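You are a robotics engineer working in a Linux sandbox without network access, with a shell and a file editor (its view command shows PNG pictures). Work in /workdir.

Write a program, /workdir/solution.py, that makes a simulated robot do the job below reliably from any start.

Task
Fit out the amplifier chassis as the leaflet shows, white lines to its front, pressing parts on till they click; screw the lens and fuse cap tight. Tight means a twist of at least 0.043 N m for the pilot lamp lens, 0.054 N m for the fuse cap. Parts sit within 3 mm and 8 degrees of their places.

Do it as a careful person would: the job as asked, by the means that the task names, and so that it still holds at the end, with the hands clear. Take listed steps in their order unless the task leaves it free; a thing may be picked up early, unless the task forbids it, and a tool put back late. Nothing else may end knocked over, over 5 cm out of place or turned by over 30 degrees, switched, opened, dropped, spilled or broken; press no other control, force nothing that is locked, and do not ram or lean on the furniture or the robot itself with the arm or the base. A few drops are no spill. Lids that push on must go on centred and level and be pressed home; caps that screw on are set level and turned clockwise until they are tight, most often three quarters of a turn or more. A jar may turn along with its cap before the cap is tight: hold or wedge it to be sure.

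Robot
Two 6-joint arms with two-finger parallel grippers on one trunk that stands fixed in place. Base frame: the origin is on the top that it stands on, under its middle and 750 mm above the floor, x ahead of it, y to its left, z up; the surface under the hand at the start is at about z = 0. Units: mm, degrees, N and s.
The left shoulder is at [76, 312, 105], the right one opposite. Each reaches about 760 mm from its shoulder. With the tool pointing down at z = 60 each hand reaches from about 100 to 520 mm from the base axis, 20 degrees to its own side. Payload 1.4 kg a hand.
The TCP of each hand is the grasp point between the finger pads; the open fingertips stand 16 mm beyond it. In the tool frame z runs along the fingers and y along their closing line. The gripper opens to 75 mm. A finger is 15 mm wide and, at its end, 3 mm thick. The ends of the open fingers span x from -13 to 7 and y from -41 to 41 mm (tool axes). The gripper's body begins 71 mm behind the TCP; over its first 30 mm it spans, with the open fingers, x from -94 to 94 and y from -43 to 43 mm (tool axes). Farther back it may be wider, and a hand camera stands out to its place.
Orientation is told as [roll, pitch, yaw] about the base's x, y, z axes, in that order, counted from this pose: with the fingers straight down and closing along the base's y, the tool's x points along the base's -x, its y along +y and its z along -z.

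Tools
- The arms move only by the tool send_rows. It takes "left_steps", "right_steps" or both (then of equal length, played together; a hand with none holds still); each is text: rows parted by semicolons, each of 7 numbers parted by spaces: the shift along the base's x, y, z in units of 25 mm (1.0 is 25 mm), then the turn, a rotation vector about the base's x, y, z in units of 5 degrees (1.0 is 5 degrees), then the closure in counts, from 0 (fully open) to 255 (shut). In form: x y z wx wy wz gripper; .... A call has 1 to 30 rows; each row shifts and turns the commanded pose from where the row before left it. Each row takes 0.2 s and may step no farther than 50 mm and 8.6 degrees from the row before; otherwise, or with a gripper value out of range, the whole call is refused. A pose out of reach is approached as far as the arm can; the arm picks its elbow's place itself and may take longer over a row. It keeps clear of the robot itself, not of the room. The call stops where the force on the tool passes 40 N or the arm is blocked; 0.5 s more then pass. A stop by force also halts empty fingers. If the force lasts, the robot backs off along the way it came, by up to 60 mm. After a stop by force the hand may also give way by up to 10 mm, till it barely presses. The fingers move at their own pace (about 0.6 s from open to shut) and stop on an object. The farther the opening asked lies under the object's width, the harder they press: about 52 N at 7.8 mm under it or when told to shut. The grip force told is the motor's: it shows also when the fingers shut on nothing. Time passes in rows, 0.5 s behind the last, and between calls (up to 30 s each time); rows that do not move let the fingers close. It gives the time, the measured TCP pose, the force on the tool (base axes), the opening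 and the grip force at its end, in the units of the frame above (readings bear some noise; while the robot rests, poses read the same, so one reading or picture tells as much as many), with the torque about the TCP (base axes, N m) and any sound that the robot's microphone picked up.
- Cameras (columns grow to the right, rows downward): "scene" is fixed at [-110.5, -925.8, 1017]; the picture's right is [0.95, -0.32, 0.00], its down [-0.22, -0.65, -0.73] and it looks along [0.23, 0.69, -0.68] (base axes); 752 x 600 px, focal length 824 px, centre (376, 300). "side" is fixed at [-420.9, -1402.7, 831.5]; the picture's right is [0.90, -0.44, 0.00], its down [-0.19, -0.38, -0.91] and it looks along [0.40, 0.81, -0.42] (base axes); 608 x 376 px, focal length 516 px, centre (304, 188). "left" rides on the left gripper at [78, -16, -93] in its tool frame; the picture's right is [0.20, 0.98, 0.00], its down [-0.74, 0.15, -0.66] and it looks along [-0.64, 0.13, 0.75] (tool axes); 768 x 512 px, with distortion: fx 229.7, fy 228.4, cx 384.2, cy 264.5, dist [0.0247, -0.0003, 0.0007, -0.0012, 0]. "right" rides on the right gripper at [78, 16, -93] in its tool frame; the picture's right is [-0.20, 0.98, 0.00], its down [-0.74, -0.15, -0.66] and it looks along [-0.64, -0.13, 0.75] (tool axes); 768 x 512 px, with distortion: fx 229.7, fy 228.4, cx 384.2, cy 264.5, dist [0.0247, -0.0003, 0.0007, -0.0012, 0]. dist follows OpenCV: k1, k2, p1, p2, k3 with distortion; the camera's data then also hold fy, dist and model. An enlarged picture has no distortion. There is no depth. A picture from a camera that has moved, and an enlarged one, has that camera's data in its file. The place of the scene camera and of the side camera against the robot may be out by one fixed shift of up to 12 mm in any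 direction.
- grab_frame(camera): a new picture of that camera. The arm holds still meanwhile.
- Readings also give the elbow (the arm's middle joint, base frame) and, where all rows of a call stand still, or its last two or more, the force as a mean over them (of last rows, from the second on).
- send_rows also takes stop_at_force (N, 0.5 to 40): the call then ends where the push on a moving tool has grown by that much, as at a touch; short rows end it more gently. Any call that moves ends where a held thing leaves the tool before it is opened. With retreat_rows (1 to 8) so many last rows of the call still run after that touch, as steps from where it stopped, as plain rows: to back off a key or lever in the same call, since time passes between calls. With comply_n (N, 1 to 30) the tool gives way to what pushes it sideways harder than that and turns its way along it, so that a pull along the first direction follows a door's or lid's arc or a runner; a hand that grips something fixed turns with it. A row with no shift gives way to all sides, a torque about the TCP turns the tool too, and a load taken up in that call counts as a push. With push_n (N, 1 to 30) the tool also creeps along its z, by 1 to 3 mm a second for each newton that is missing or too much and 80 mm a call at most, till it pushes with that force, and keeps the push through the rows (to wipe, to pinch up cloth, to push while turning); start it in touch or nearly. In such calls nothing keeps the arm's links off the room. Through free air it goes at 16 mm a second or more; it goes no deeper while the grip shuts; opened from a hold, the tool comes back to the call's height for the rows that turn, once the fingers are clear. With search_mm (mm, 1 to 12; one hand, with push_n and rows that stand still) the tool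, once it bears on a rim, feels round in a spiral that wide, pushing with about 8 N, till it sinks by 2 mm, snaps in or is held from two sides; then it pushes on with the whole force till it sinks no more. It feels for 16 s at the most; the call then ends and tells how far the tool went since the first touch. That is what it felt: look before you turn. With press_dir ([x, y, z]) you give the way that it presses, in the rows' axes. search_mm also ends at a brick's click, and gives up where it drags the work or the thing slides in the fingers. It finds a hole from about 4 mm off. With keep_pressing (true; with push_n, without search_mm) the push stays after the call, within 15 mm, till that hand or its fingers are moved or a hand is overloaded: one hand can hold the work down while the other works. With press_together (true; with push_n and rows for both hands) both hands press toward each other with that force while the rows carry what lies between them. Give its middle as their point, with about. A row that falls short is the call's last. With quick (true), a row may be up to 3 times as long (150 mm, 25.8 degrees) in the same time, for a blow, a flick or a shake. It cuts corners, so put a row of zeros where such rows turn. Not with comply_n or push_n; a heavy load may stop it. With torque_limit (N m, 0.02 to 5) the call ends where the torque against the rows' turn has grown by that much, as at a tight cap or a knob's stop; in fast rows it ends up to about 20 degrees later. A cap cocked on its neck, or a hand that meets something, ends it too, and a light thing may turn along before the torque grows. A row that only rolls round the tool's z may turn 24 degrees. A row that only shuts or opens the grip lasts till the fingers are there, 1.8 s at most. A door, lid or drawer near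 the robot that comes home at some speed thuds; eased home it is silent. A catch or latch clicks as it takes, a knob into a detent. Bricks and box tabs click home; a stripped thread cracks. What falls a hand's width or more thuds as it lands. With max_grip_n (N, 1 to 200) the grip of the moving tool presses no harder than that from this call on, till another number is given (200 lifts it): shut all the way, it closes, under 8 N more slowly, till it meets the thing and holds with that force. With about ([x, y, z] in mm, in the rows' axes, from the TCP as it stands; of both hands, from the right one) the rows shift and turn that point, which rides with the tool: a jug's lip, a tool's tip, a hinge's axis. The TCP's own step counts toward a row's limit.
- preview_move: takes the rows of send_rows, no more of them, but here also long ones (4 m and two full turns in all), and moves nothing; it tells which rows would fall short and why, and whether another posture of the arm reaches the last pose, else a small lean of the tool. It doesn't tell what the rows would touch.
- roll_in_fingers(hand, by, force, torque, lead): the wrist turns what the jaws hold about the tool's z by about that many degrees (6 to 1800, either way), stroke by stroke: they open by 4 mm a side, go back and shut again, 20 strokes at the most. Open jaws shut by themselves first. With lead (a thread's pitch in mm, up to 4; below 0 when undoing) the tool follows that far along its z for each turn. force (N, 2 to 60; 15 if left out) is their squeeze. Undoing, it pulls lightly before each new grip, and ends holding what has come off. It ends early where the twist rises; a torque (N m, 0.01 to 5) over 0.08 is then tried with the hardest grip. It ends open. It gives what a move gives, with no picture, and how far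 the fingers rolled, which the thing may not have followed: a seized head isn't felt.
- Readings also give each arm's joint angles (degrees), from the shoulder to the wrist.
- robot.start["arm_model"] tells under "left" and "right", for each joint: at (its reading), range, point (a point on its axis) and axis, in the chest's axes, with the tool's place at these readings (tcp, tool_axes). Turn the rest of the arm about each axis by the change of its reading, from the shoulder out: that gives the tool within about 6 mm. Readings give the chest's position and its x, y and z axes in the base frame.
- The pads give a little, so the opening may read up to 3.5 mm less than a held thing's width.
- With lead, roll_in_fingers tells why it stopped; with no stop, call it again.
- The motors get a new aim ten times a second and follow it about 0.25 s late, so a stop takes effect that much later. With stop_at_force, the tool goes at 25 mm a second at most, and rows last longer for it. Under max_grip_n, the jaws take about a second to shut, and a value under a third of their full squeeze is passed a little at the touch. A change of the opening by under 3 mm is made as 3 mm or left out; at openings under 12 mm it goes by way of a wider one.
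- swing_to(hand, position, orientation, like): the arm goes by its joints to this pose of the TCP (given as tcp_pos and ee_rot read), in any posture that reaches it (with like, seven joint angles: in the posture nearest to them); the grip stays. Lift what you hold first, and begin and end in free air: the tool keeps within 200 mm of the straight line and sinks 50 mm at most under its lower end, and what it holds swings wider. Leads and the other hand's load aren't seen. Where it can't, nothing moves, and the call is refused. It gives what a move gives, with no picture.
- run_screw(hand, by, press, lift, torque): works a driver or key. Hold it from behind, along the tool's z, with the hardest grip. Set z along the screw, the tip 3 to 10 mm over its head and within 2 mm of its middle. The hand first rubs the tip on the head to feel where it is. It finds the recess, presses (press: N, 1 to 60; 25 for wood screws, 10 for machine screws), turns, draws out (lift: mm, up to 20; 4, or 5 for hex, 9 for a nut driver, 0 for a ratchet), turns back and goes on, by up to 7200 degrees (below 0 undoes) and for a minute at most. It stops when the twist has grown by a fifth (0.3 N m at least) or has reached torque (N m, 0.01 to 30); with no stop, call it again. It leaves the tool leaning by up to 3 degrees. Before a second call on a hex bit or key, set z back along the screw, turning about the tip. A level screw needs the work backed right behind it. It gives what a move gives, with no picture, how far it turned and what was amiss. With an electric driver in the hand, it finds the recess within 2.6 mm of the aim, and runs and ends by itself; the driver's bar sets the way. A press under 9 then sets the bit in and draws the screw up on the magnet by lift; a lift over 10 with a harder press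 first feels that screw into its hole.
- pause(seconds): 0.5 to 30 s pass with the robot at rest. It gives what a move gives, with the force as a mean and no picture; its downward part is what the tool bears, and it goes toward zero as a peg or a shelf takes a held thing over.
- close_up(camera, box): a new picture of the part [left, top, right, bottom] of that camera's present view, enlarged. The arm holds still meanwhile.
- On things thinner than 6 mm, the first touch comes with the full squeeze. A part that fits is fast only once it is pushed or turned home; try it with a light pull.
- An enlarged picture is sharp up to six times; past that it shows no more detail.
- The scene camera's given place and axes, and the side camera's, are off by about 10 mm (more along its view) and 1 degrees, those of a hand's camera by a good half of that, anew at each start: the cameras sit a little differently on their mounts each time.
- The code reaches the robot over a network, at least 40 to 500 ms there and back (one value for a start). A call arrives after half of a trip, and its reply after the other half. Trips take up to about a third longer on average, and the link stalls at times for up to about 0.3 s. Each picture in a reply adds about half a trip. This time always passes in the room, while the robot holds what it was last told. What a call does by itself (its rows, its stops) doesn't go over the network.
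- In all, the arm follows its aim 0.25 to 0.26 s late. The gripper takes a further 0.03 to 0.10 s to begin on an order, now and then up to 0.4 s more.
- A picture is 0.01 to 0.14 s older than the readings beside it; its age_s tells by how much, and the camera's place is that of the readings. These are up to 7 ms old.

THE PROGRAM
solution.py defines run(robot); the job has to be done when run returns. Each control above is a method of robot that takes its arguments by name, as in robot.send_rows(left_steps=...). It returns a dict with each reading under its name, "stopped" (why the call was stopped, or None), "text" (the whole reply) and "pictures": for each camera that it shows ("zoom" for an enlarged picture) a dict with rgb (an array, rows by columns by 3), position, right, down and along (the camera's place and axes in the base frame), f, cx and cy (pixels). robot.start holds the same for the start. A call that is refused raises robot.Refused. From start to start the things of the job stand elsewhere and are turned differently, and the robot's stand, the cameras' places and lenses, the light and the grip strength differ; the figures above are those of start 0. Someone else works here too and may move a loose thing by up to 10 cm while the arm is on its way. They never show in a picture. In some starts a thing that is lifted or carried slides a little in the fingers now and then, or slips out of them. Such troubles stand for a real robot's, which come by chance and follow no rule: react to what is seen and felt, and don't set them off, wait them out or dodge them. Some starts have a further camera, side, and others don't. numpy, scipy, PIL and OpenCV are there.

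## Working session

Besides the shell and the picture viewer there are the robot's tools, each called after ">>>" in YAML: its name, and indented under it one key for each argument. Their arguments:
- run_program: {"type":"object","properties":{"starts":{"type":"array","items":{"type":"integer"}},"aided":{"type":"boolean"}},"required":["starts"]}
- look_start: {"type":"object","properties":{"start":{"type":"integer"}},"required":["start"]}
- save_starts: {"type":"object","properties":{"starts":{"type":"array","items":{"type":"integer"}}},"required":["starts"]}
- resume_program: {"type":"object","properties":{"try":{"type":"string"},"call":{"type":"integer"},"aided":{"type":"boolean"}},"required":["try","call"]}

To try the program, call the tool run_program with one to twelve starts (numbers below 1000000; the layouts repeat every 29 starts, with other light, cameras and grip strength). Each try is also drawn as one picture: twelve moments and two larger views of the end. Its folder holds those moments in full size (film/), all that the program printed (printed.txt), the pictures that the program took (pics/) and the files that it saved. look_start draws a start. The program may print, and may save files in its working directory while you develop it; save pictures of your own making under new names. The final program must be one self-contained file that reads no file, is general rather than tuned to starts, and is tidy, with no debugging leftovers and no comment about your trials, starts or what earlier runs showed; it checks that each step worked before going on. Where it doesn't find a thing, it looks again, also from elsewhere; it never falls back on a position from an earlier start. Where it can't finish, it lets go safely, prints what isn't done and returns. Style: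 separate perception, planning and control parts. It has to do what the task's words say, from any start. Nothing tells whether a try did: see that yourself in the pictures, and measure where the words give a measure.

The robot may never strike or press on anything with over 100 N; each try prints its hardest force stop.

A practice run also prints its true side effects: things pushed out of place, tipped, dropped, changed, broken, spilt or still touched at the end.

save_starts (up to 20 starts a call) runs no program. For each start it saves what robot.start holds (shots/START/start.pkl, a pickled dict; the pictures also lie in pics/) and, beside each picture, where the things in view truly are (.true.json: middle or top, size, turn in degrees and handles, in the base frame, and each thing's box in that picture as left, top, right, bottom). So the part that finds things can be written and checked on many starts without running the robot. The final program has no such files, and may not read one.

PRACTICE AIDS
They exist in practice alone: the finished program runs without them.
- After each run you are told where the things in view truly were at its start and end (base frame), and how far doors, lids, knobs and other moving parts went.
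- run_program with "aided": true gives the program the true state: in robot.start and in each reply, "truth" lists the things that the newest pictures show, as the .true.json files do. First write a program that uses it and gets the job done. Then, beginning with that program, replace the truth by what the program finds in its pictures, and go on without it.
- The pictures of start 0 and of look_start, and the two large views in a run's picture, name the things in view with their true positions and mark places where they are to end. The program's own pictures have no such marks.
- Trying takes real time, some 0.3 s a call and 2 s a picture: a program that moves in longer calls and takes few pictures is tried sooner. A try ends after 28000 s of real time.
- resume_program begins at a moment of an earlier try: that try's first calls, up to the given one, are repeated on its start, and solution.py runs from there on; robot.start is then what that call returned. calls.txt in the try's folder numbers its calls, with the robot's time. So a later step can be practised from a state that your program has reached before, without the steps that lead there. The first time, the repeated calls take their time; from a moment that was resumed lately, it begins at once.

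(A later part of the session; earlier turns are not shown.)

View /workdir/v/m1.png

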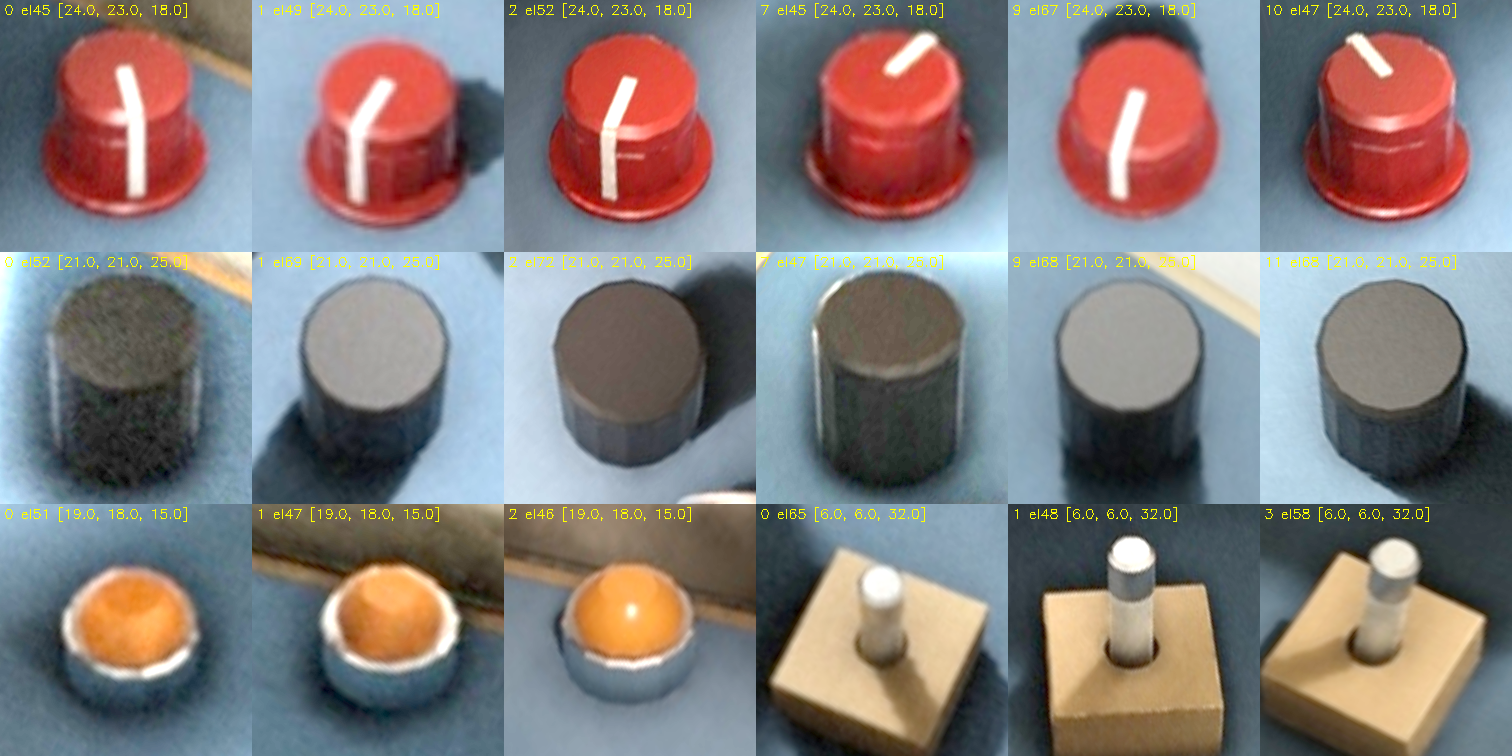

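```bash
cd /workdir && ls && ls src exp dev runs | head -120 && wc -l src/*.py exp/base2.py exp/prim.py
```

```text
b.sh
dev
exp
l.sh
pics
runs
shots
solution.py
src
start0
v
dev:
ba.py
ba0.pkl
ba1.pkl
ba2.py
cal.pkl
lib.py
mont.py
plot.py
sn.py
t1.py
t10.py
t11.py
t12.py
t13.py
t14.py
t15.py
t16.py
t17.py
t18.py
t19.py
t2.py
t3.py
t4.py
t5.py
t6.py
t7.py
t8.py
t9.py
tab.py
v8.pkl
vox.py

exp:
base0.py
base1.py
base2.py
e1.py
e10.py
e11.py
e12.py
e2.py
e3.py
e4.py
e5.py
e6.py
e7.py
e8.py
e9.py
prim.py

runs:
003_start0
004_start6
005_start0
006_start0
006_start18
006_start6
006_start7
007_start0
007_start10
007_start22
007_start6
008_start6
009_start0
009_start7
009_start9
010_start9
011_start0
011_start1
011_start10
011_start11
011_start12
011_start2
011_start3
011_start4
011_start5
011_start6
011_start7
011_start8
012_start0
012_start11
012_start12
012_start18
012_start22
012_start23
012_start4
012_start5
012_start6
013_start12
014_start12
015_start12
016_start12
017_start12
018_start12
019_start12
020_start12
021_start12

src:
a1_geometry.py
a2_bench.py
a3_parts.py
b_view.py
c_register.py
f_paths.py
h_arm.py
i_cell.py
  191 src/a1_geometry.py
   98 src/a2_bench.py
   57 src/a3_parts.py
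   72 src/b_view.py
  340 src/c_register.py
  140 src/f_paths.py
  112 src/h_arm.py
   85 src/i_cell.py
   52 exp/base2.py
   57 exp/prim.py
 1204 total
```

```bash
cd /workdir && cat src/a1_geometry.py src/a2_bench.py src/a3_parts.py src/b_view.py
```

```text
import functools
import math

import cv2
import numpy as np
from scipy import ndimage
from scipy.optimize import least_squares
from scipy.spatial.transform import Rotation

# ======================================================================================
# Geometry. Lengths are in mm, angles in degrees; a pose is a 4 x 4 matrix.
# ======================================================================================

EX, EY, EZ = np.eye(3)
TOOL_DOWN = np.diag([-1.0, 1.0, -1.0])


def vec(*values):
    return np.array(values, float)


def unit(v):
    v = np.asarray(v, float)
    return v / (np.linalg.norm(v, axis=-1, keepdims=True) + 1e-12)


def norm(v):
    return float(np.linalg.norm(v))


def cross(a, b):
    return vec(a[1] * b[2] - a[2] * b[1], a[2] * b[0] - a[0] * b[2], a[0] * b[1] - a[1] * b[0])


def wrap(angle):
    return (angle + 180.0) % 360.0 - 180.0


def heading(v):
    return math.degrees(math.atan2(v[1], v[0]))


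def level(angle):
    """The horizontal unit vector with this heading."""
    return vec(math.cos(math.radians(angle)), math.sin(math.radians(angle)), 0.0)


def angle_between(a, b):
    return math.degrees(math.acos(np.clip(unit(a) @ unit(b), -1.0, 1.0)))


def rot(rotation_vector):
    return cv2.Rodrigues(np.radians(np.asarray(rotation_vector, float)))[0]


def rotvec(R):
    return Rotation.from_matrix(R[:3, :3]).as_rotvec(degrees=True)


def align(a, b):
    """The smallest rotation that takes direction a to direction b."""
    axis = cross(unit(a), unit(b))
    return rot(unit(axis) * angle_between(a, b))


def pose(R=np.eye(3), p=(0.0, 0.0, 0.0)):
    T = np.eye(4)
    T[:3, :3], T[:3, 3] = R, p
    return T


def inv(T):
    return pose(T[:3, :3].T, -T[:3, :3].T @ T[:3, 3])


def apply(T, points):
    return np.asarray(points, float) @ T[:3, :3].T + T[:3, 3]


def shifted(T, shift):
    return pose(T[:3, :3], T[:3, 3] + shift)


def turned(T, rotation_vector, about):
    R = rot(rotation_vector)
    return pose(R @ T[:3, :3], about + R @ (T[:3, 3] - about))


def blend(A, B, share):
    R = rot(share * rotvec(B[:3, :3] @ A[:3, :3].T)) @ A[:3, :3]
    return pose(R, A[:3, 3] + share * (B[:3, 3] - A[:3, 3]))


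def pose_gap(A, B):
    """The distance and the angle between two poses."""
    return norm(A[:3, 3] - B[:3, 3]), norm(rotvec(A[:3, :3] @ B[:3, :3].T))


def frame_on_axis(axis, front=EX):
    """A rotation whose z is the axis and whose x lies toward front."""
    z = unit(axis)
    if abs(z @ unit(front)) > 0.99:
        front = EY if abs(z[1]) < 0.9 else EZ
    y = unit(cross(z, front))
    return np.column_stack([cross(y, z), y, z])


# ======================================================================================
# Arm kinematics. The joints are swing, shoulder, elbow, wrist pitch, wrist yaw and roll,
# all with the right arm's signs and with the wrist yaw counted from straight.
# ======================================================================================


class Kinematics:
    SHOULDER_OUT = 20.0
    UPPER_ARM = 264.0
    FOREARM = 252.24
    FOREARM_BEND = 13.76
    WRIST = 74.0
    HAND = vec(44.0, 0.0, 166.3)
    HAND_WEIGHT_AT = vec(-35.0, 0.0, -95.0)

    def __init__(self, model, chest):
        self.sign = model["axis"][0][2]
        self.sign_of_side = 1 if model["point"][0][1] > 0 else -1
        self.base = vec(*model["point"][0][:2], 0.0) + vec(0.0, 0.0, chest[2])
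        ends = np.array([self.from_reading([r[k] for r in model["range"]]) for k in (0, 1)])
        self.low, self.high = ends.min(0), ends.max(0)

    def from_reading(self, a):
        s = self.sign
        return vec(s * a[0], a[1], a[3], a[4], s * (a[5] - 90.0), s * a[6])

    def chain(self, q):
        """The shoulder, elbow, wrist and hand root as points, and the tool's pose."""
        out = level(q[0])
        side = vec(-out[1], out[0], 0.0)

        def way(pitch):
            return out * math.sin(math.radians(pitch)) + EZ * math.cos(math.radians(pitch))

        shoulder = self.base + self.SHOULDER_OUT * out
        elbow = shoulder + self.UPPER_ARM * way(q[1])
        wrist = elbow + self.FOREARM * way(q[1] + q[2] - self.FOREARM_BEND)
        z = way(q[1] + q[2] + q[3])
        root = wrist + self.WRIST * z
        R = np.column_stack([cross(side, z), side, z]) @ rot(EX * q[4]) @ rot(EZ * q[5])
        return np.array([shoulder, elbow, wrist, root]), pose(R, root + R @ self.HAND)

    def forward(self, q):
        return self.chain(q)[1]

    def loads(self, q):
        """The lever, in units of 100 mm, that the hand's weight has about each joint."""
        (shoulder, elbow, wrist, root), T = self.chain(q)
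        side = level(q[0] + 90.0)
        axes = np.array([EZ, side, side, side, cross(side, unit(root - wrist)), T[:3, 2]])
        arms = apply(T, self.HAND_WEIGHT_AT) - np.array([shoulder, shoulder, elbow, wrist, root, root])
        return (arms[:, 0] * axes[:, 1] - arms[:, 1] * axes[:, 0]) / 100.0

    def inverse(self, T):
        """The joints for a tool pose, whatever their limits; None out of reach."""
        R = T[:3, :3]
        root = T[:3, 3] - R @ self.HAND - self.base
        swing = heading(root)
        out = level(swing)
        side = vec(-out[1], out[0], 0.0)
        z = R[:, 2]
        yaw = -math.degrees(math.asin(max(-1.0, min(1.0, z @ side))))
        pitch = math.atan2(z @ out, z[2]) % (2 * math.pi)
        r = root @ out - self.WRIST * math.sin(pitch) - self.SHOULDER_OUT
        h = root[2] - self.WRIST * math.cos(pitch)
        a, b = self.UPPER_ARM, self.FOREARM
        c = (r * r + h * h - a * a - b * b) / (2 * a * b)
        if abs(c) > 0.995:
            return None
        bend = math.acos(c)
        shoulder = math.degrees(math.atan2(r, h) - math.atan2(b * math.sin(bend), a + b * c))
        elbow = math.degrees(bend) + self.FOREARM_BEND
        x = out * math.cos(pitch) - EZ * math.sin(pitch)
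        roll = math.degrees(math.atan2(-x @ R[:, 1], x @ R[:, 0]))
        return vec(swing, shoulder, elbow, math.degrees(pitch) - shoulder - elbow, yaw, roll)

    def margin(self, q):
        """How far the joints stay from their limits."""
        return -99.0 if q is None else float(min((q - self.low).min(), (self.high - q).min()))


def pose_from_reading(position, roll_pitch_yaw):
    R = Rotation.from_euler("xyz", roll_pitch_yaw, degrees=True).as_matrix()
    return pose(R @ TOOL_DOWN, position)


# ======================================================================================
# The workplace. All places are in the bench frame: its origin is on the table under the
# middle of the chassis, x points to the chassis's back, y to its left and z up. Where the
# bench stands against the robot is found anew at each start.
# ======================================================================================

MAT_TOP, CHASSIS_TOP = 9.0, 59.0
MAT = (-125.0, 92.0, -456.0, 456.0)
CHASSIS = (-85.0, 85.0, -200.0, 200.0)
STRIP = (-83.4, -37.6, -197.0, 197.0)
BIG_RACK, BIG_RACK_TOP = (52.0, 92.0, 228.0, 449.0), 24.6
SMALL_RACK, SMALL_RACK_TOP = (-4.8, 27.2, 232.0, 372.0), 21.2
BIG_HOLES = [vec(72.1, 251.0 + 58.0 * i, BIG_RACK_TOP) for i in range(4)]
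SMALL_HOLES = [vec(11.2, 252.0 + 50.0 * i, SMALL_RACK_TOP) for i in range(3)]
FUSE_STAND = vec(-42.4, 247.4, 21.0)
OCTAL_SOCKETS = [vec(51, 140, 73), vec(51, 78, 73), vec(51, 16, 73), vec(-5, -4, 73)]
NOVAL_SOCKETS = [vec(-3, 165, 67.2), vec(-3, 113, 67.2), vec(-3, 61, 67.2)]
SHAFTS = [vec(-59, 165 - 48 * i, 72) for i in range(5)]
PILOT_STUD = vec(-59, -95, 68)
FUSE_HOLDER = vec(-59, -160, 79)


class Solid:
    """A box or, if round, a cylinder along its z; T is the pose of its middle."""

    def __init__(self, T, half, round=False):
        self.T, self.half, self.round = T, vec(*half), round


def block(outline, top, bottom=-50.0):
    x0, x1, y0, y1 = outline
    middle = ((x0 + x1) / 2, (y0 + y1) / 2, (top + bottom) / 2)
    return Solid(pose(p=middle), ((x1 - x0) / 2, (y1 - y0) / 2, (top - bottom) / 2))


def rod(a, b, radius):
    return Solid(pose(frame_on_axis(b - a), (a + b) / 2), (radius, radius, norm(b - a) / 2), True)


def post(top, radius):
    return rod(top * (1, 1, 0), top, radius)


def fixtures():
    solids = [block((-900, 900, -1200, 1200), 0.0), block(MAT, MAT_TOP), block(CHASSIS, CHASSIS_TOP),
              block(BIG_RACK, BIG_RACK_TOP), block(SMALL_RACK, SMALL_RACK_TOP),
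              block((14, 72, -100, -40), 110.0), block((5, 80, -192, -110), 128.0),
              post(FUSE_STAND, 16.0), post(PILOT_STUD, 6.0), post(FUSE_HOLDER, 6.7)]
    solids += [post(p, 16.3) for p in OCTAL_SOCKETS] + [post(p, 10.6) for p in NOVAL_SOCKETS]
    return solids + [post(p, 3.2) for p in SHAFTS]


def furniture():
    leaflet = Solid(pose(rot(EY * 20), (150, 0, 0)) @ pose(p=(30, 0, 150)), (30, 210, 170))
    return [leaflet,
            block((141, 190, 395, 475), 40.0, 33.0), block((186, 330, 374, 491), 90.0),  # label printer, its tray
            block((205, 330, 268, 348), 120.0),  # stapler
            block((56, 122, 527, 720), 28.0), block((118, 330, 527, 720), 52.0),  # scale
            block((-74, 40, 544, 700), 80.0),  # carton
            block((100, 215, -402, -227), 42.0), block((215, 330, -402, -227), 70.0),  # calculator
            block((118, 330, -700, -445), 32.0),  # tray
            block((330, 500, -900, 900), 900.0)]  # wall


class Room:
    """A set of solids that tells distances and lines of sight."""

    def __init__(self, solids):
        self.solids = list(solids)
        inverse = np.array([inv(s.T) for s in self.solids])
        self.R = inverse[:, :3, :3].transpose(2, 1, 0).reshape(3, -1)
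        self.p = inverse[:, :3, 3].T
        self.half = np.array([s.half for s in self.solids]).T
        self.round = np.array([s.round for s in self.solids])

    def _local(self, points):
        return (points @ self.R).reshape(len(points), 3, -1) + self.p

    def distances(self, points):
        """The signed distance of each point (rows) from each solid (columns)."""
        c = np.abs(self._local(points))
        x = np.where(self.round, np.hypot(c[:, 0], c[:, 1]), c[:, 0]) - self.half[0]
        y = np.where(self.round, x, c[:, 1] - self.half[1])
        z = c[:, 2] - self.half[2]
        outside = np.maximum(x, 0) ** 2 + np.maximum(y, 0) ** 2 * ~self.round + np.maximum(z, 0) ** 2
        return np.sqrt(outside) + np.minimum(np.maximum(np.maximum(x, y), z), 0)

    def hides(self, eye, points):
        """Whether a solid stands between the eye and each point."""
        a = self._local(points)
        d = self._local(eye[None]) - a + 1e-9
        half = np.maximum(self.half - 1.0, 0.1)
        half[:2] *= np.where(self.round, 0.9, 1.0)
        t0, t1 = (-half - a) / d, (half - a) / d
        enter, leave = np.minimum(t0, t1).max(1), np.maximum(t0, t1).min(1)
        return ((enter < leave) & (leave > 0) & (enter < 1)).any(1)


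# ======================================================================================
# The parts. Each is round about its own z, which starts at its foot; its x points to its
# white line, if it has one.
# ======================================================================================


class Kind:
    """bands: from the foot up, where each stretch ends, its radius and what it is made of."""

    def __init__(self, name, bands):
        self.name = name
        self.bands = [(low[0], *band) for low, band in zip([(0.0,)] + bands, bands)]
        self.length = bands[-1][0]
        self.radius = max(band[1] for band in bands)


POWER = Kind("power tube", [(12, 9.5, "pins"), (32.5, 16, "black"), (69, 14.2, "glass"), (73.5, 11.5, "mirror"), (77, 4, "clear")])
RECTIFIER = Kind("rectifier", [(12, 9.5, "pins"), (32.5, 16, "red"), (79, 14.2, "glass"), (83.5, 11.5, "mirror"), (87, 4, "clear")])
CAPACITOR = Kind("capacitor", [(12, 9.5, "pins"), (66, 16.2, "blue"), (68, 15, "metal")])
PREAMP = Kind("preamp tube", [(7.5, 6, "pins"), (49, 10.1, "glass"), (53, 7.5, "mirror"), (56, 3, "clear")])
SHIELD = Kind("shield", [(63, 12.8, "metal")])
FUSE = Kind("fuse", [(32, 3.1, "metal")])
LENS = Kind("pilot lamp lens", [(15, 9, "amber")])
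CAP = Kind("fuse cap", [(25, 10.5, "black")])
BLACK_KNOB = Kind("black knob", [(18, 11.5, "black")])
RED_KNOB = Kind("red knob", [(18, 11.5, "red")])


class Part:
    def __init__(self, kind, T):
        self.kind, self.T = kind, T

    @property
    def axis(self):
        return self.T[:3, 2]

    def at(self, height):
        return self.T[:3, 3] + height * self.axis

    @property
    def middle(self):
        return self.at(self.kind.length / 2)

    def solids(self):
        return [rod(self.at(low), self.at(high), radius) for low, high, radius, _ in self.kind.bands]

    def balls(self):
        """Balls (x, y, z, radius) that roughly fill the part."""
        balls = []
        for low, high, radius, _ in self.kind.bands:
            r = min(radius, max(4.0, (high - low) / 2))
            rim = [(radius - r) * self.T[:3, :3] @ level(a) for a in range(0, 360, 60 if r < radius else 360)]
            for z in np.linspace(min(low + 0.7 * r, (low + high) / 2), max(high - 0.7 * r, (low + high) / 2), math.ceil((high - low) / (1.2 * r))):
                balls += [(*(self.at(z) + out), r) for out in rim]
        return np.array(balls)


# ======================================================================================
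# Perception: pictures
# ======================================================================================


class View:
    """A picture with its lens and the pose T of its camera."""

    def __init__(self, picture, T=None):
        self.rgb = np.ascontiguousarray(picture["rgb"], np.uint8)
        self.past_fingers = EZ
        self.height, self.width = self.rgb.shape[:2]
        self.f = vec(picture["f"], picture.get("fy", picture["f"]))
        self.centre = vec(picture["cx"], picture["cy"])
        self.dist = np.asarray(picture.get("dist", np.zeros(5)), float)
        axes = np.column_stack([picture["right"], picture["down"], picture["along"]])
        self.T = pose(Rotation.from_matrix(axes).as_matrix(), picture["position"]) if T is None else T

    @property
    def eye(self):
        return self.T[:3, 3]

    def blurred(self, sigma=0.7):
        return cv2.GaussianBlur(self.rgb.astype(np.float32), (0, 0), sigma)

    def _distort(self, n):
        if not self.dist.any():
            return n
        k1, k2, p1, p2 = self.dist[:4]
        x, y = n[..., 0], n[..., 1]
        r2 = np.minimum(x * x + y * y, 9.0)
        radial = 1 + k1 * r2 + k2 * r2 * r2
        return np.stack([x * radial + 2 * p1 * x * y + p2 * (r2 + 2 * x * x),
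                         y * radial + 2 * p2 * x * y + p1 * (r2 + 2 * y * y)], -1)

    def project(self, points, T=None):
        T = self.T if T is None else T
        return self.pixels_of((np.asarray(points, float) - T[:3, 3]) @ T[:3, :3])

    def pixels_of(self, c):
        """The pixels of points given in the camera's own axes."""
        return self._distort(c[..., :2] / np.maximum(c[..., 2:], 1e-3)) * self.f + self.centre

    def shows(self, points, border=2):
        """Whether the points lie in the picture, and clear of the hand's own fingers."""
        c = (np.asarray(points, float) - self.eye) @ self.T[:3, :3]
        return self.inside(self.pixels_of(c), border) & (c[..., 2] > 20) & (c @ self.past_fingers > 0)

    def rays(self, pixels):
        wanted = (np.asarray(pixels, float) - self.centre) / self.f
        n = wanted.copy()
        for _ in range(6):
            n += wanted - self._distort(n)
        return unit(np.concatenate([n, np.ones_like(n[..., :1])], -1)) @ self.T[:3, :3].T

    def on_plane(self, pixels, z):
        d = self.rays(pixels)
        return self.eye + d * ((z - self.eye[2]) / np.minimum(d[..., 2:], -1e-3))

    def inside(self, pixels, border=2):
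        x, y = pixels[..., 0], pixels[..., 1]
        return (x > border) & (y > border) & (x < self.width - 1 - border) & (y < self.height - 1 - border)

    @staticmethod
    def sample(pixels, image):
        flat = np.clip(np.asarray(pixels).reshape(-1, 2), -9999, 9999).astype(np.float32) - 0.5
        rows = -(-len(flat) // 4096)
        grid = np.resize(flat, (rows, 4096, 2)) if rows > 1 else flat[None]
        got = cv2.remap(image, grid, None, cv2.INTER_LINEAR, borderMode=cv2.BORDER_REPLICATE)
        return got.reshape((-1,) + image.shape[2:])[:len(flat)].reshape(pixels.shape[:-1] + image.shape[2:])
```

```bash
cd /workdir && cat src/c_register.py
```

```text
# ======================================================================================
# Perception: where a camera stands, from the edges of the chassis, the racks and the mat
# ======================================================================================

BRIGHTER = unit(vec(1, 1, 1))


class Edges:
    """Points on edges, each with its tangent and the change of colour across it."""

    def __init__(self, points, tangents, colours):
        self.points, self.tangents = points, unit(tangents)
        self.colours = np.broadcast_to(unit(colours), points.shape)

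    def __len__(self):
        return len(self.points)

    def __getitem__(self, chosen):
        return Edges(self.points[chosen], self.tangents[chosen], self.colours[chosen])

    @staticmethod
    def joined(parts):
        return Edges(*[np.concatenate([getattr(e, name) for e in parts]) for name in ("points", "tangents", "colours")])

    @staticmethod
    def circle(centre, radius, outward, count=20):
        a = np.linspace(0, 2 * math.pi, count, endpoint=False)
        u = np.column_stack([np.cos(a), np.sin(a), 0 * a])
        return Edges(centre + radius * u, np.cross(EZ, u), outward)

    @staticmethod
    def line(corners, rightward, spacing):
        parts = []
        for a, b in zip(corners[:-1], corners[1:]):
            count = max(1, round(norm(b - a) / spacing))
            points = a + np.outer((np.arange(count) + 0.5) / count, b - a)
            parts.append(Edges(points, np.tile(b - a, (count, 1)), rightward))
        return Edges.joined(parts)

    @staticmethod
    def rectangle(outline, z, outward, spacing):
        x0, x1, y0, y1 = outline
        corners = [vec(x, y, z) for x, y in ((x0, y0), (x1, y0), (x1, y1), (x0, y1), (x0, y0))]
        return Edges.line(corners, outward, spacing)

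    def in_picture(self, view, T=None):
        """The edges' pixels and their normals there."""
        pixels = view.project(self.points, T)
        t = unit(view.project(self.points + 0.1 * self.tangents, T) - pixels)
        return pixels, np.column_stack([-t[:, 1], t[:, 0]])


def bench_edges():
    wood = vec(1, 0.7, 0.3)
    parts = [Edges.rectangle(STRIP, CHASSIS_TOP + 0.4, vec(-0.6, 1, 1), 7),
             Edges.rectangle(MAT, MAT_TOP, vec(1, 0.3, -0.8), 9),
             Edges.rectangle(BIG_RACK, BIG_RACK_TOP + 0.3, -wood, 8),
             Edges.rectangle(SMALL_RACK, SMALL_RACK_TOP + 0.3, -wood, 7),
             Edges.circle(FUSE_HOLDER + 0.3 * EZ, 3.6, BRIGHTER, 10),
             Edges.circle(FUSE_HOLDER + 0.3 * EZ, 6.7, vec(1, 0.1, 0.1), 12)]
    ends = Edges.rectangle(CHASSIS, CHASSIS_TOP + 0.4, -BRIGHTER, 8)
    parts.append(ends[np.abs(ends.tangents[:, 0]) > 0.5])
    for p in OCTAL_SOCKETS:
        parts += [Edges.circle(p + 0.3 * EZ, 10.2, vec(1, 0.6, 0.5)), Edges.circle(p + 0.3 * EZ, 16.3, vec(0, 1, 1))]
    for p in NOVAL_SOCKETS:
        parts += [Edges.circle(p + 0.3 * EZ, 6.5, BRIGHTER, 16), Edges.circle(p + 0.3 * EZ, 10.6, -BRIGHTER, 16)]
    parts += [Edges.circle(p + 0.3 * EZ, 11.0, BRIGHTER, 16) for p in BIG_HOLES]
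    parts += [Edges.circle(p + 0.3 * EZ, 7.3, BRIGHTER, 14) for p in SMALL_HOLES]
    return Edges.joined(parts)


def nudged(T, change):
    """T shifted by the first three numbers and turned about its own axes by the last three."""
    return pose(T[:3, :3] @ rot(change[3:]), T[:3, 3] + change[:3])


def nudge_between(A, B):
    return np.concatenate([B[:3, 3] - A[:3, 3], cv2.Rodrigues(A[:3, :3].T @ B[:3, :3])[0].ravel() * 180 / math.pi])


def project_nudged(view, points, changes):
    """The pixels of the points for many small changes of the camera's pose."""
    R = view.T[:3, :3] @ Rotation.from_rotvec(changes[:, 3:], degrees=True).as_matrix()
    return view.pixels_of((points - view.eye - changes[:, None, :3]) @ R)


def best_guess(score, spread, first=2000, rounds=6):
    """The vector near zero that scores best, by drawing ever closer round the best so far.

    spread is a square root of the covariance to begin with."""
    random = np.random.default_rng(0)
    guesses = random.normal(size=(first, len(spread))) @ spread.T
    for step in range(rounds + 1):
        scores = np.concatenate([score(guesses[i:i + 210]) for i in range(0, len(guesses), 210)])
        best = guesses[np.argsort(-scores)[:20]]
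        noise = random.normal(size=(400, len(spread))) @ spread.T * 0.55 ** (step + 1)
        guesses = np.concatenate([best, best[random.integers(0, 20, 400)] + noise])
    return best[0], float(scores.max())


def slopes(view, blur):
    """The picture's relative change per pixel along its rows and its columns, as six channels."""
    smooth = view.blurred(blur) + 12.0
    return [cv2.Sobel(smooth, -1, dx, 1 - dx) / (8 * smooth) for dx in (1, 0)]


def edge_strength(view, gradient, pixels, normals, colours):
    across = view.sample(pixels, gradient[0]) * normals[:, :1] + view.sample(pixels, gradient[1]) * normals[:, 1:]
    return np.sum(across * colours, -1) * view.inside(pixels)


def nearest_edges(view, pixels, normals, colours, reach):
    """How far along each normal the edge truly lies, and how strong it is."""
    steps = np.arange(-reach - 1.5, reach + 1.51, 0.5)
    profile = view.sample(pixels[:, None] + steps[:, None] * normals[:, None], view.blurred())
    profile = np.einsum("nkc,nc->nk", profile, colours / (profile.mean(1) + 12.0))
    slope, steps = profile[:, 2:] - profile[:, :-2], steps[1:-1]
    k = np.argmax((slope * np.exp(-0.5 * (steps / reach) ** 2))[:, 1:-1], 1) + 1
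    before, peak, after = (slope[np.arange(len(k)), k + d] for d in (-1, 0, 1))
    between = np.clip(0.5 * (before - after) / np.minimum(before - 2 * peak + after, -1e-6), -1, 1)
    return steps[k] + 0.5 * between, peak * (peak >= before) * (peak >= after)


def edges_in_sight(view, edges, room):
    rise = unit(view.eye - edges.points)[:, 2]
    edges = edges[view.shows(edges.points, 4) & (rise > 0.45)]
    return edges[~room.hides(view.eye, edges.points)] if len(edges) else edges


def search_colours(view, spread):
    """Moves the camera to where the red strip and the blue mat fit the picture best."""
    grid = np.stack(np.meshgrid(np.arange(10.0, view.width, 13), np.arange(4.0, 200, 7)), -1).reshape(-1, 2)
    r, g, b = np.log(view.sample(grid, view.blurred()) + 8.0).T
    red, blue = np.clip((r - g - 0.35) * 4, -1, 1), np.clip((b - r - 0.22) * 5, -1, 1)
    rays = view.rays(grid) @ view.T[:3, :3]

    def score(changes):
        d = rays @ (view.T[:3, :3] @ Rotation.from_rotvec(changes[:, 3:], degrees=True).as_matrix()).transpose(0, 2, 1)
        eye = view.eye + changes[:, None, :3]

        def hits(outline, z):
            p = eye + d * ((z - eye[..., 2:]) / np.minimum(d[..., 2:], -0.05))
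            return (p[..., 0] > outline[0]) & (p[..., 0] < outline[1]) & (p[..., 1] > outline[2]) & (p[..., 1] < outline[3])

        mat = hits(MAT, MAT_TOP) & ~hits(CHASSIS, CHASSIS_TOP) & ~hits(CHASSIS, MAT_TOP)
        mat &= ~hits(BIG_RACK, BIG_RACK_TOP) & ~hits(SMALL_RACK, SMALL_RACK_TOP)
        return (2 * hits(STRIP, CHASSIS_TOP) @ red + mat @ blue) / len(grid)

    view.T = nudged(view.T, best_guess(score, spread, 3000, 7)[0])


def search_edges(view, edges, spread):
    """Moves the camera to where the edges fit the picture best."""
    gradient, normals = slopes(view, 1.8), edges.in_picture(view)[1]

    def score(changes):
        strength = edge_strength(view, gradient, project_nudged(view, edges.points, changes), normals, edges.colours)
        return np.tanh(strength / 0.08).mean(1)

    view.T = nudged(view.T, best_guess(score, spread)[0])


def fit_edges(view, edges, covariance, reaches):
    """Refines the camera's pose, starting from one with this covariance.

    Gives the information that the picture holds about the pose, and the share of edges that fit."""
    start, change, prior = view.T, np.zeros(6), np.linalg.inv(covariance)
    for reach in reaches:
        pixels, normals = edges.in_picture(view)
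        offset, strength = nearest_edges(view, pixels, normals, edges.colours, reach)
        J = np.sum((project_nudged(view, edges.points, 0.01 * np.eye(6)) - pixels) * normals, -1).T / 0.01
        step = np.zeros(6)
        for _ in range(6):
            weight = (strength > 0.06) / (1 + ((offset - J @ step) / (reach / 5)) ** 2) / 0.7 ** 2
            information = J.T @ (J * weight[:, None])
            step = np.linalg.solve(information + prior, J.T @ (weight * offset) - prior @ change)
        change += step
        view.T = nudged(start, change)
    return information, float(np.mean((strength > 0.06) & (np.abs(offset - J @ step) < 0.8)))


# ======================================================================================
# Perception: where each hand truly is. The joints' zeros, their sag, the arm's foot and the
# camera's mount are all a little off; pictures of the bench and of the fingertips tell how.
# ======================================================================================

CAMERA_AT = vec(78.0, 0.0, -93.0)
FINGERTIP = vec(7.0, 1.8, 15.0)
FINGER_OUTLINE = np.array([(-4, 0, 12.4), (-1.6, 0, 13.9), (6, 0, 14), (7.3, 0.6, 14.3), FINGERTIP, (7, 3, 14),
                           (7, 3.5, 11.8), (7, 4.4, 7), (7, 5.5, -0.3), (7, 6.3, -4.7)])


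class Shot:
    """What is known of a hand picture: the joints, and the lens's pose on the tool as told."""

    def __init__(self, joints, play, lens):
        self.joints, self.play, self.lens = joints, play, lens
        self.T = self.weight = None


class ArmModel:
    """Takes joint readings to the true poses of the tool and its camera in the bench frame."""

    ZERO, SAG, PLAY, FOOT, MOUNT = slice(0, 6), slice(6, 12), 12, slice(13, 19), slice(19, 25)
    SPREAD = vec(2, 2, 2, 2.5, 2.5, 4, 0.01, 0.15, 0.2, 0.5, 0.8, 0.8, 0.15, 40, 100, 5, 0.8, 0.8, 3, 4, 4, 4, 0.6, 0.6, 0.6)
    SCATTER = np.diag(vec(0.3, 0.3, 0.3, 0.08, 0.08, 0.08) ** 2)

    def __init__(self, kinematics, bench):
        self.kinematics, self.bench = kinematics, bench
        self.x, self.covariance = np.zeros(len(self.SPREAD)), np.diag(self.SPREAD ** 2)
        self.shots, self.tips = [], []

    def _foot(self, x):
        base = self.kinematics.base
        return pose(rot(x[self.FOOT][3:]), base - self.bench + x[self.FOOT][:3]) @ pose(p=-base)

    def _mount(self, x):
        return nudged(pose(p=CAMERA_AT), x[self.MOUNT]) @ pose(p=-CAMERA_AT)

    def _errors(self, q, play, x):
        errors = x[self.ZERO] + x[self.SAG] * self.kinematics.loads(q)
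        errors[0] -= x[self.PLAY] * play
        return errors

    def chain(self, q, play=0.0, x=None):
        x = self.x if x is None else x
        points, T = self.kinematics.chain(q + self._errors(q, play, x))
        foot = self._foot(x)
        return apply(foot, points), foot @ T

    def tool(self, q, play=0.0):
        return self.chain(q, play)[1]

    def joints(self, T, play=0.0):
        """The readings at which the tool truly has this pose; None out of reach."""
        q = self.kinematics.inverse(inv(self._foot(self.x)) @ T)
        return None if q is None else q - self._errors(q - self.x[self.ZERO], play, self.x)

    def lens(self, shot):
        """The true pose of a picture's lens in the tool frame."""
        return self._mount(self.x) @ shot.lens

    def camera(self, shot, x=None):
        x = self.x if x is None else x
        return self.chain(shot.joints, shot.play, x)[1] @ self._mount(x) @ shot.lens

    def doubt(self, shot):
        """The covariance of the camera's pose as it is reckoned from the joints."""
        T = self.camera(shot)
        J = np.array([nudge_between(T, self.camera(shot, self.x + 0.01 * e)) for e in np.eye(len(self.x))]).T / 0.01
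        return J @ self.covariance @ J.T + self.SCATTER

    def learn_view(self, shot, T, information):
        shot.T = T
        shot.weight = np.linalg.cholesky(np.linalg.inv(np.linalg.inv(information + 1e-4 * np.eye(6)) + self.SCATTER)).T
        self.shots.append(shot)
        self._fit()

    def learn_tips(self, lens, directions, points):
        """Takes the directions, in the lens's axes, in which these points of the tool were seen."""
        self.tips = [(lens, d, p) for d, p in zip(directions, points)]
        self._fit()

    def _misfit(self, x):
        parts = [s.weight @ nudge_between(s.T, self.camera(s, x)) for s in self.shots]
        for lens, direction, point in self.tips:
            parts.append((unit(apply(inv(self._mount(x) @ lens), point)) - direction) / 0.0015)
        return np.concatenate(parts)

    def _fit(self):
        prior = np.diag(self.SPREAD ** -2.0)
        for _ in range(4):
            misfit = self._misfit(self.x)
            J = np.array([self._misfit(self.x + 0.01 * e) - misfit for e in np.eye(len(self.x))]).T / 0.01
            step = np.zeros(len(self.x))
            for _ in range(5):
                weight = 1 / np.sqrt(1 + ((misfit + J @ step) / 2) ** 2)
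                self.covariance = np.linalg.inv(J.T @ (J * weight[:, None]) + prior)
                step = -self.covariance @ (J.T @ (weight * misfit) + prior @ self.x)
            self.x = self.x + step
            if np.abs(step / self.SPREAD).max() < 0.1:
                break


def locate_camera(model, shot, view, edges, room):
    """Finds the camera's pose from the bench's edges and lets the arm's model learn from it."""
    doubt = model.doubt(shot)
    view.T = model.camera(shot)
    if math.sqrt(doubt[1, 1]) > 30:
        search_colours(view, np.linalg.cholesky(doubt))
        doubt = np.diag(vec(3, 3, 4, 1, 1, 1) ** 2)
    seen = edges_in_sight(view, edges, room)
    fewest = 20 if np.trace(doubt) < 6 else 40
    if len(seen) < fewest:
        return False
    middle = seen.points.mean(0)[None]
    sway = project_nudged(view, middle, np.linalg.cholesky(doubt).T) - view.project(middle)
    if norm(sway) > 2.0:
        search_edges(view, seen, 1.5 * np.linalg.cholesky(doubt))
        seen = edges_in_sight(view, edges, room)
    information, share = fit_edges(view, seen, 25 * doubt, (4, 3, 2, 2))
    view.share, view.count = share, len(seen)
    if share < 0.45 or share * len(seen) < fewest:
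        view.T = model.camera(shot)
        return False
    model.learn_view(shot, view.T, information)
    view.T = model.camera(shot)
    fit_edges(view, seen, 4 * model.SCATTER, (2, 2))
    return True


def locate_fingertips(model, views, gap):
    """Finds the open fingers' outlines in pictures that share one lens, and lets the model learn from them."""
    view, shot = views[0], views[0].shot
    gradients = [slopes(v, 1.2) for v in views]
    outlines = [(FINGER_OUTLINE + EY * gap / 2) * (1, side, 1) for side in (1, -1)]
    fingers = [Edges.line(outline[::-side], BRIGHTER, 0.7) for outline, side in zip(outlines, (1, -1))]

    def score(edges, T, shifts):
        pixels, normals = edges.in_picture(view, T)
        strength = np.array([edge_strength(view, g, pixels + shifts[:, None], normals, edges.colours) for g in gradients])
        return np.sqrt(np.maximum(np.tanh(strength / 0.08).mean(0), 0) + 0.01).mean(1)

    for reach in (80, 6):
        T, steps = model.lens(shot), np.arange(-reach, reach + 1, 2.0)
        shifts = np.stack(np.meshgrid(steps, steps), -1).reshape(-1, 2)
        maps = [np.array([score(edges, T, row) for row in np.split(shifts, len(steps))]) for edges in fingers]
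        middle = shifts[np.argmax(sum(ndimage.maximum_filter(m, (9, 15)) for m in maps) + 0.1 * sum(maps))]
        near = np.all(np.abs(shifts - middle) <= (15, 9), 1)
        directions = []
        for edges, outline, fits in zip(fingers, outlines, maps):
            rough = shifts[np.argmax(fits.ravel() * near)]
            fine, fit = best_guess(lambda s: score(edges, T, rough + s), 1.5 * np.eye(2), 200, 2)
            if fit < 0.5:
                return False
            directions.append(view.rays(view.project(outline[4], T) + rough + fine) @ view.T[:3, :3])
        model.learn_tips(shot.lens, directions, [outline[4] for outline in outlines])
    return True
```

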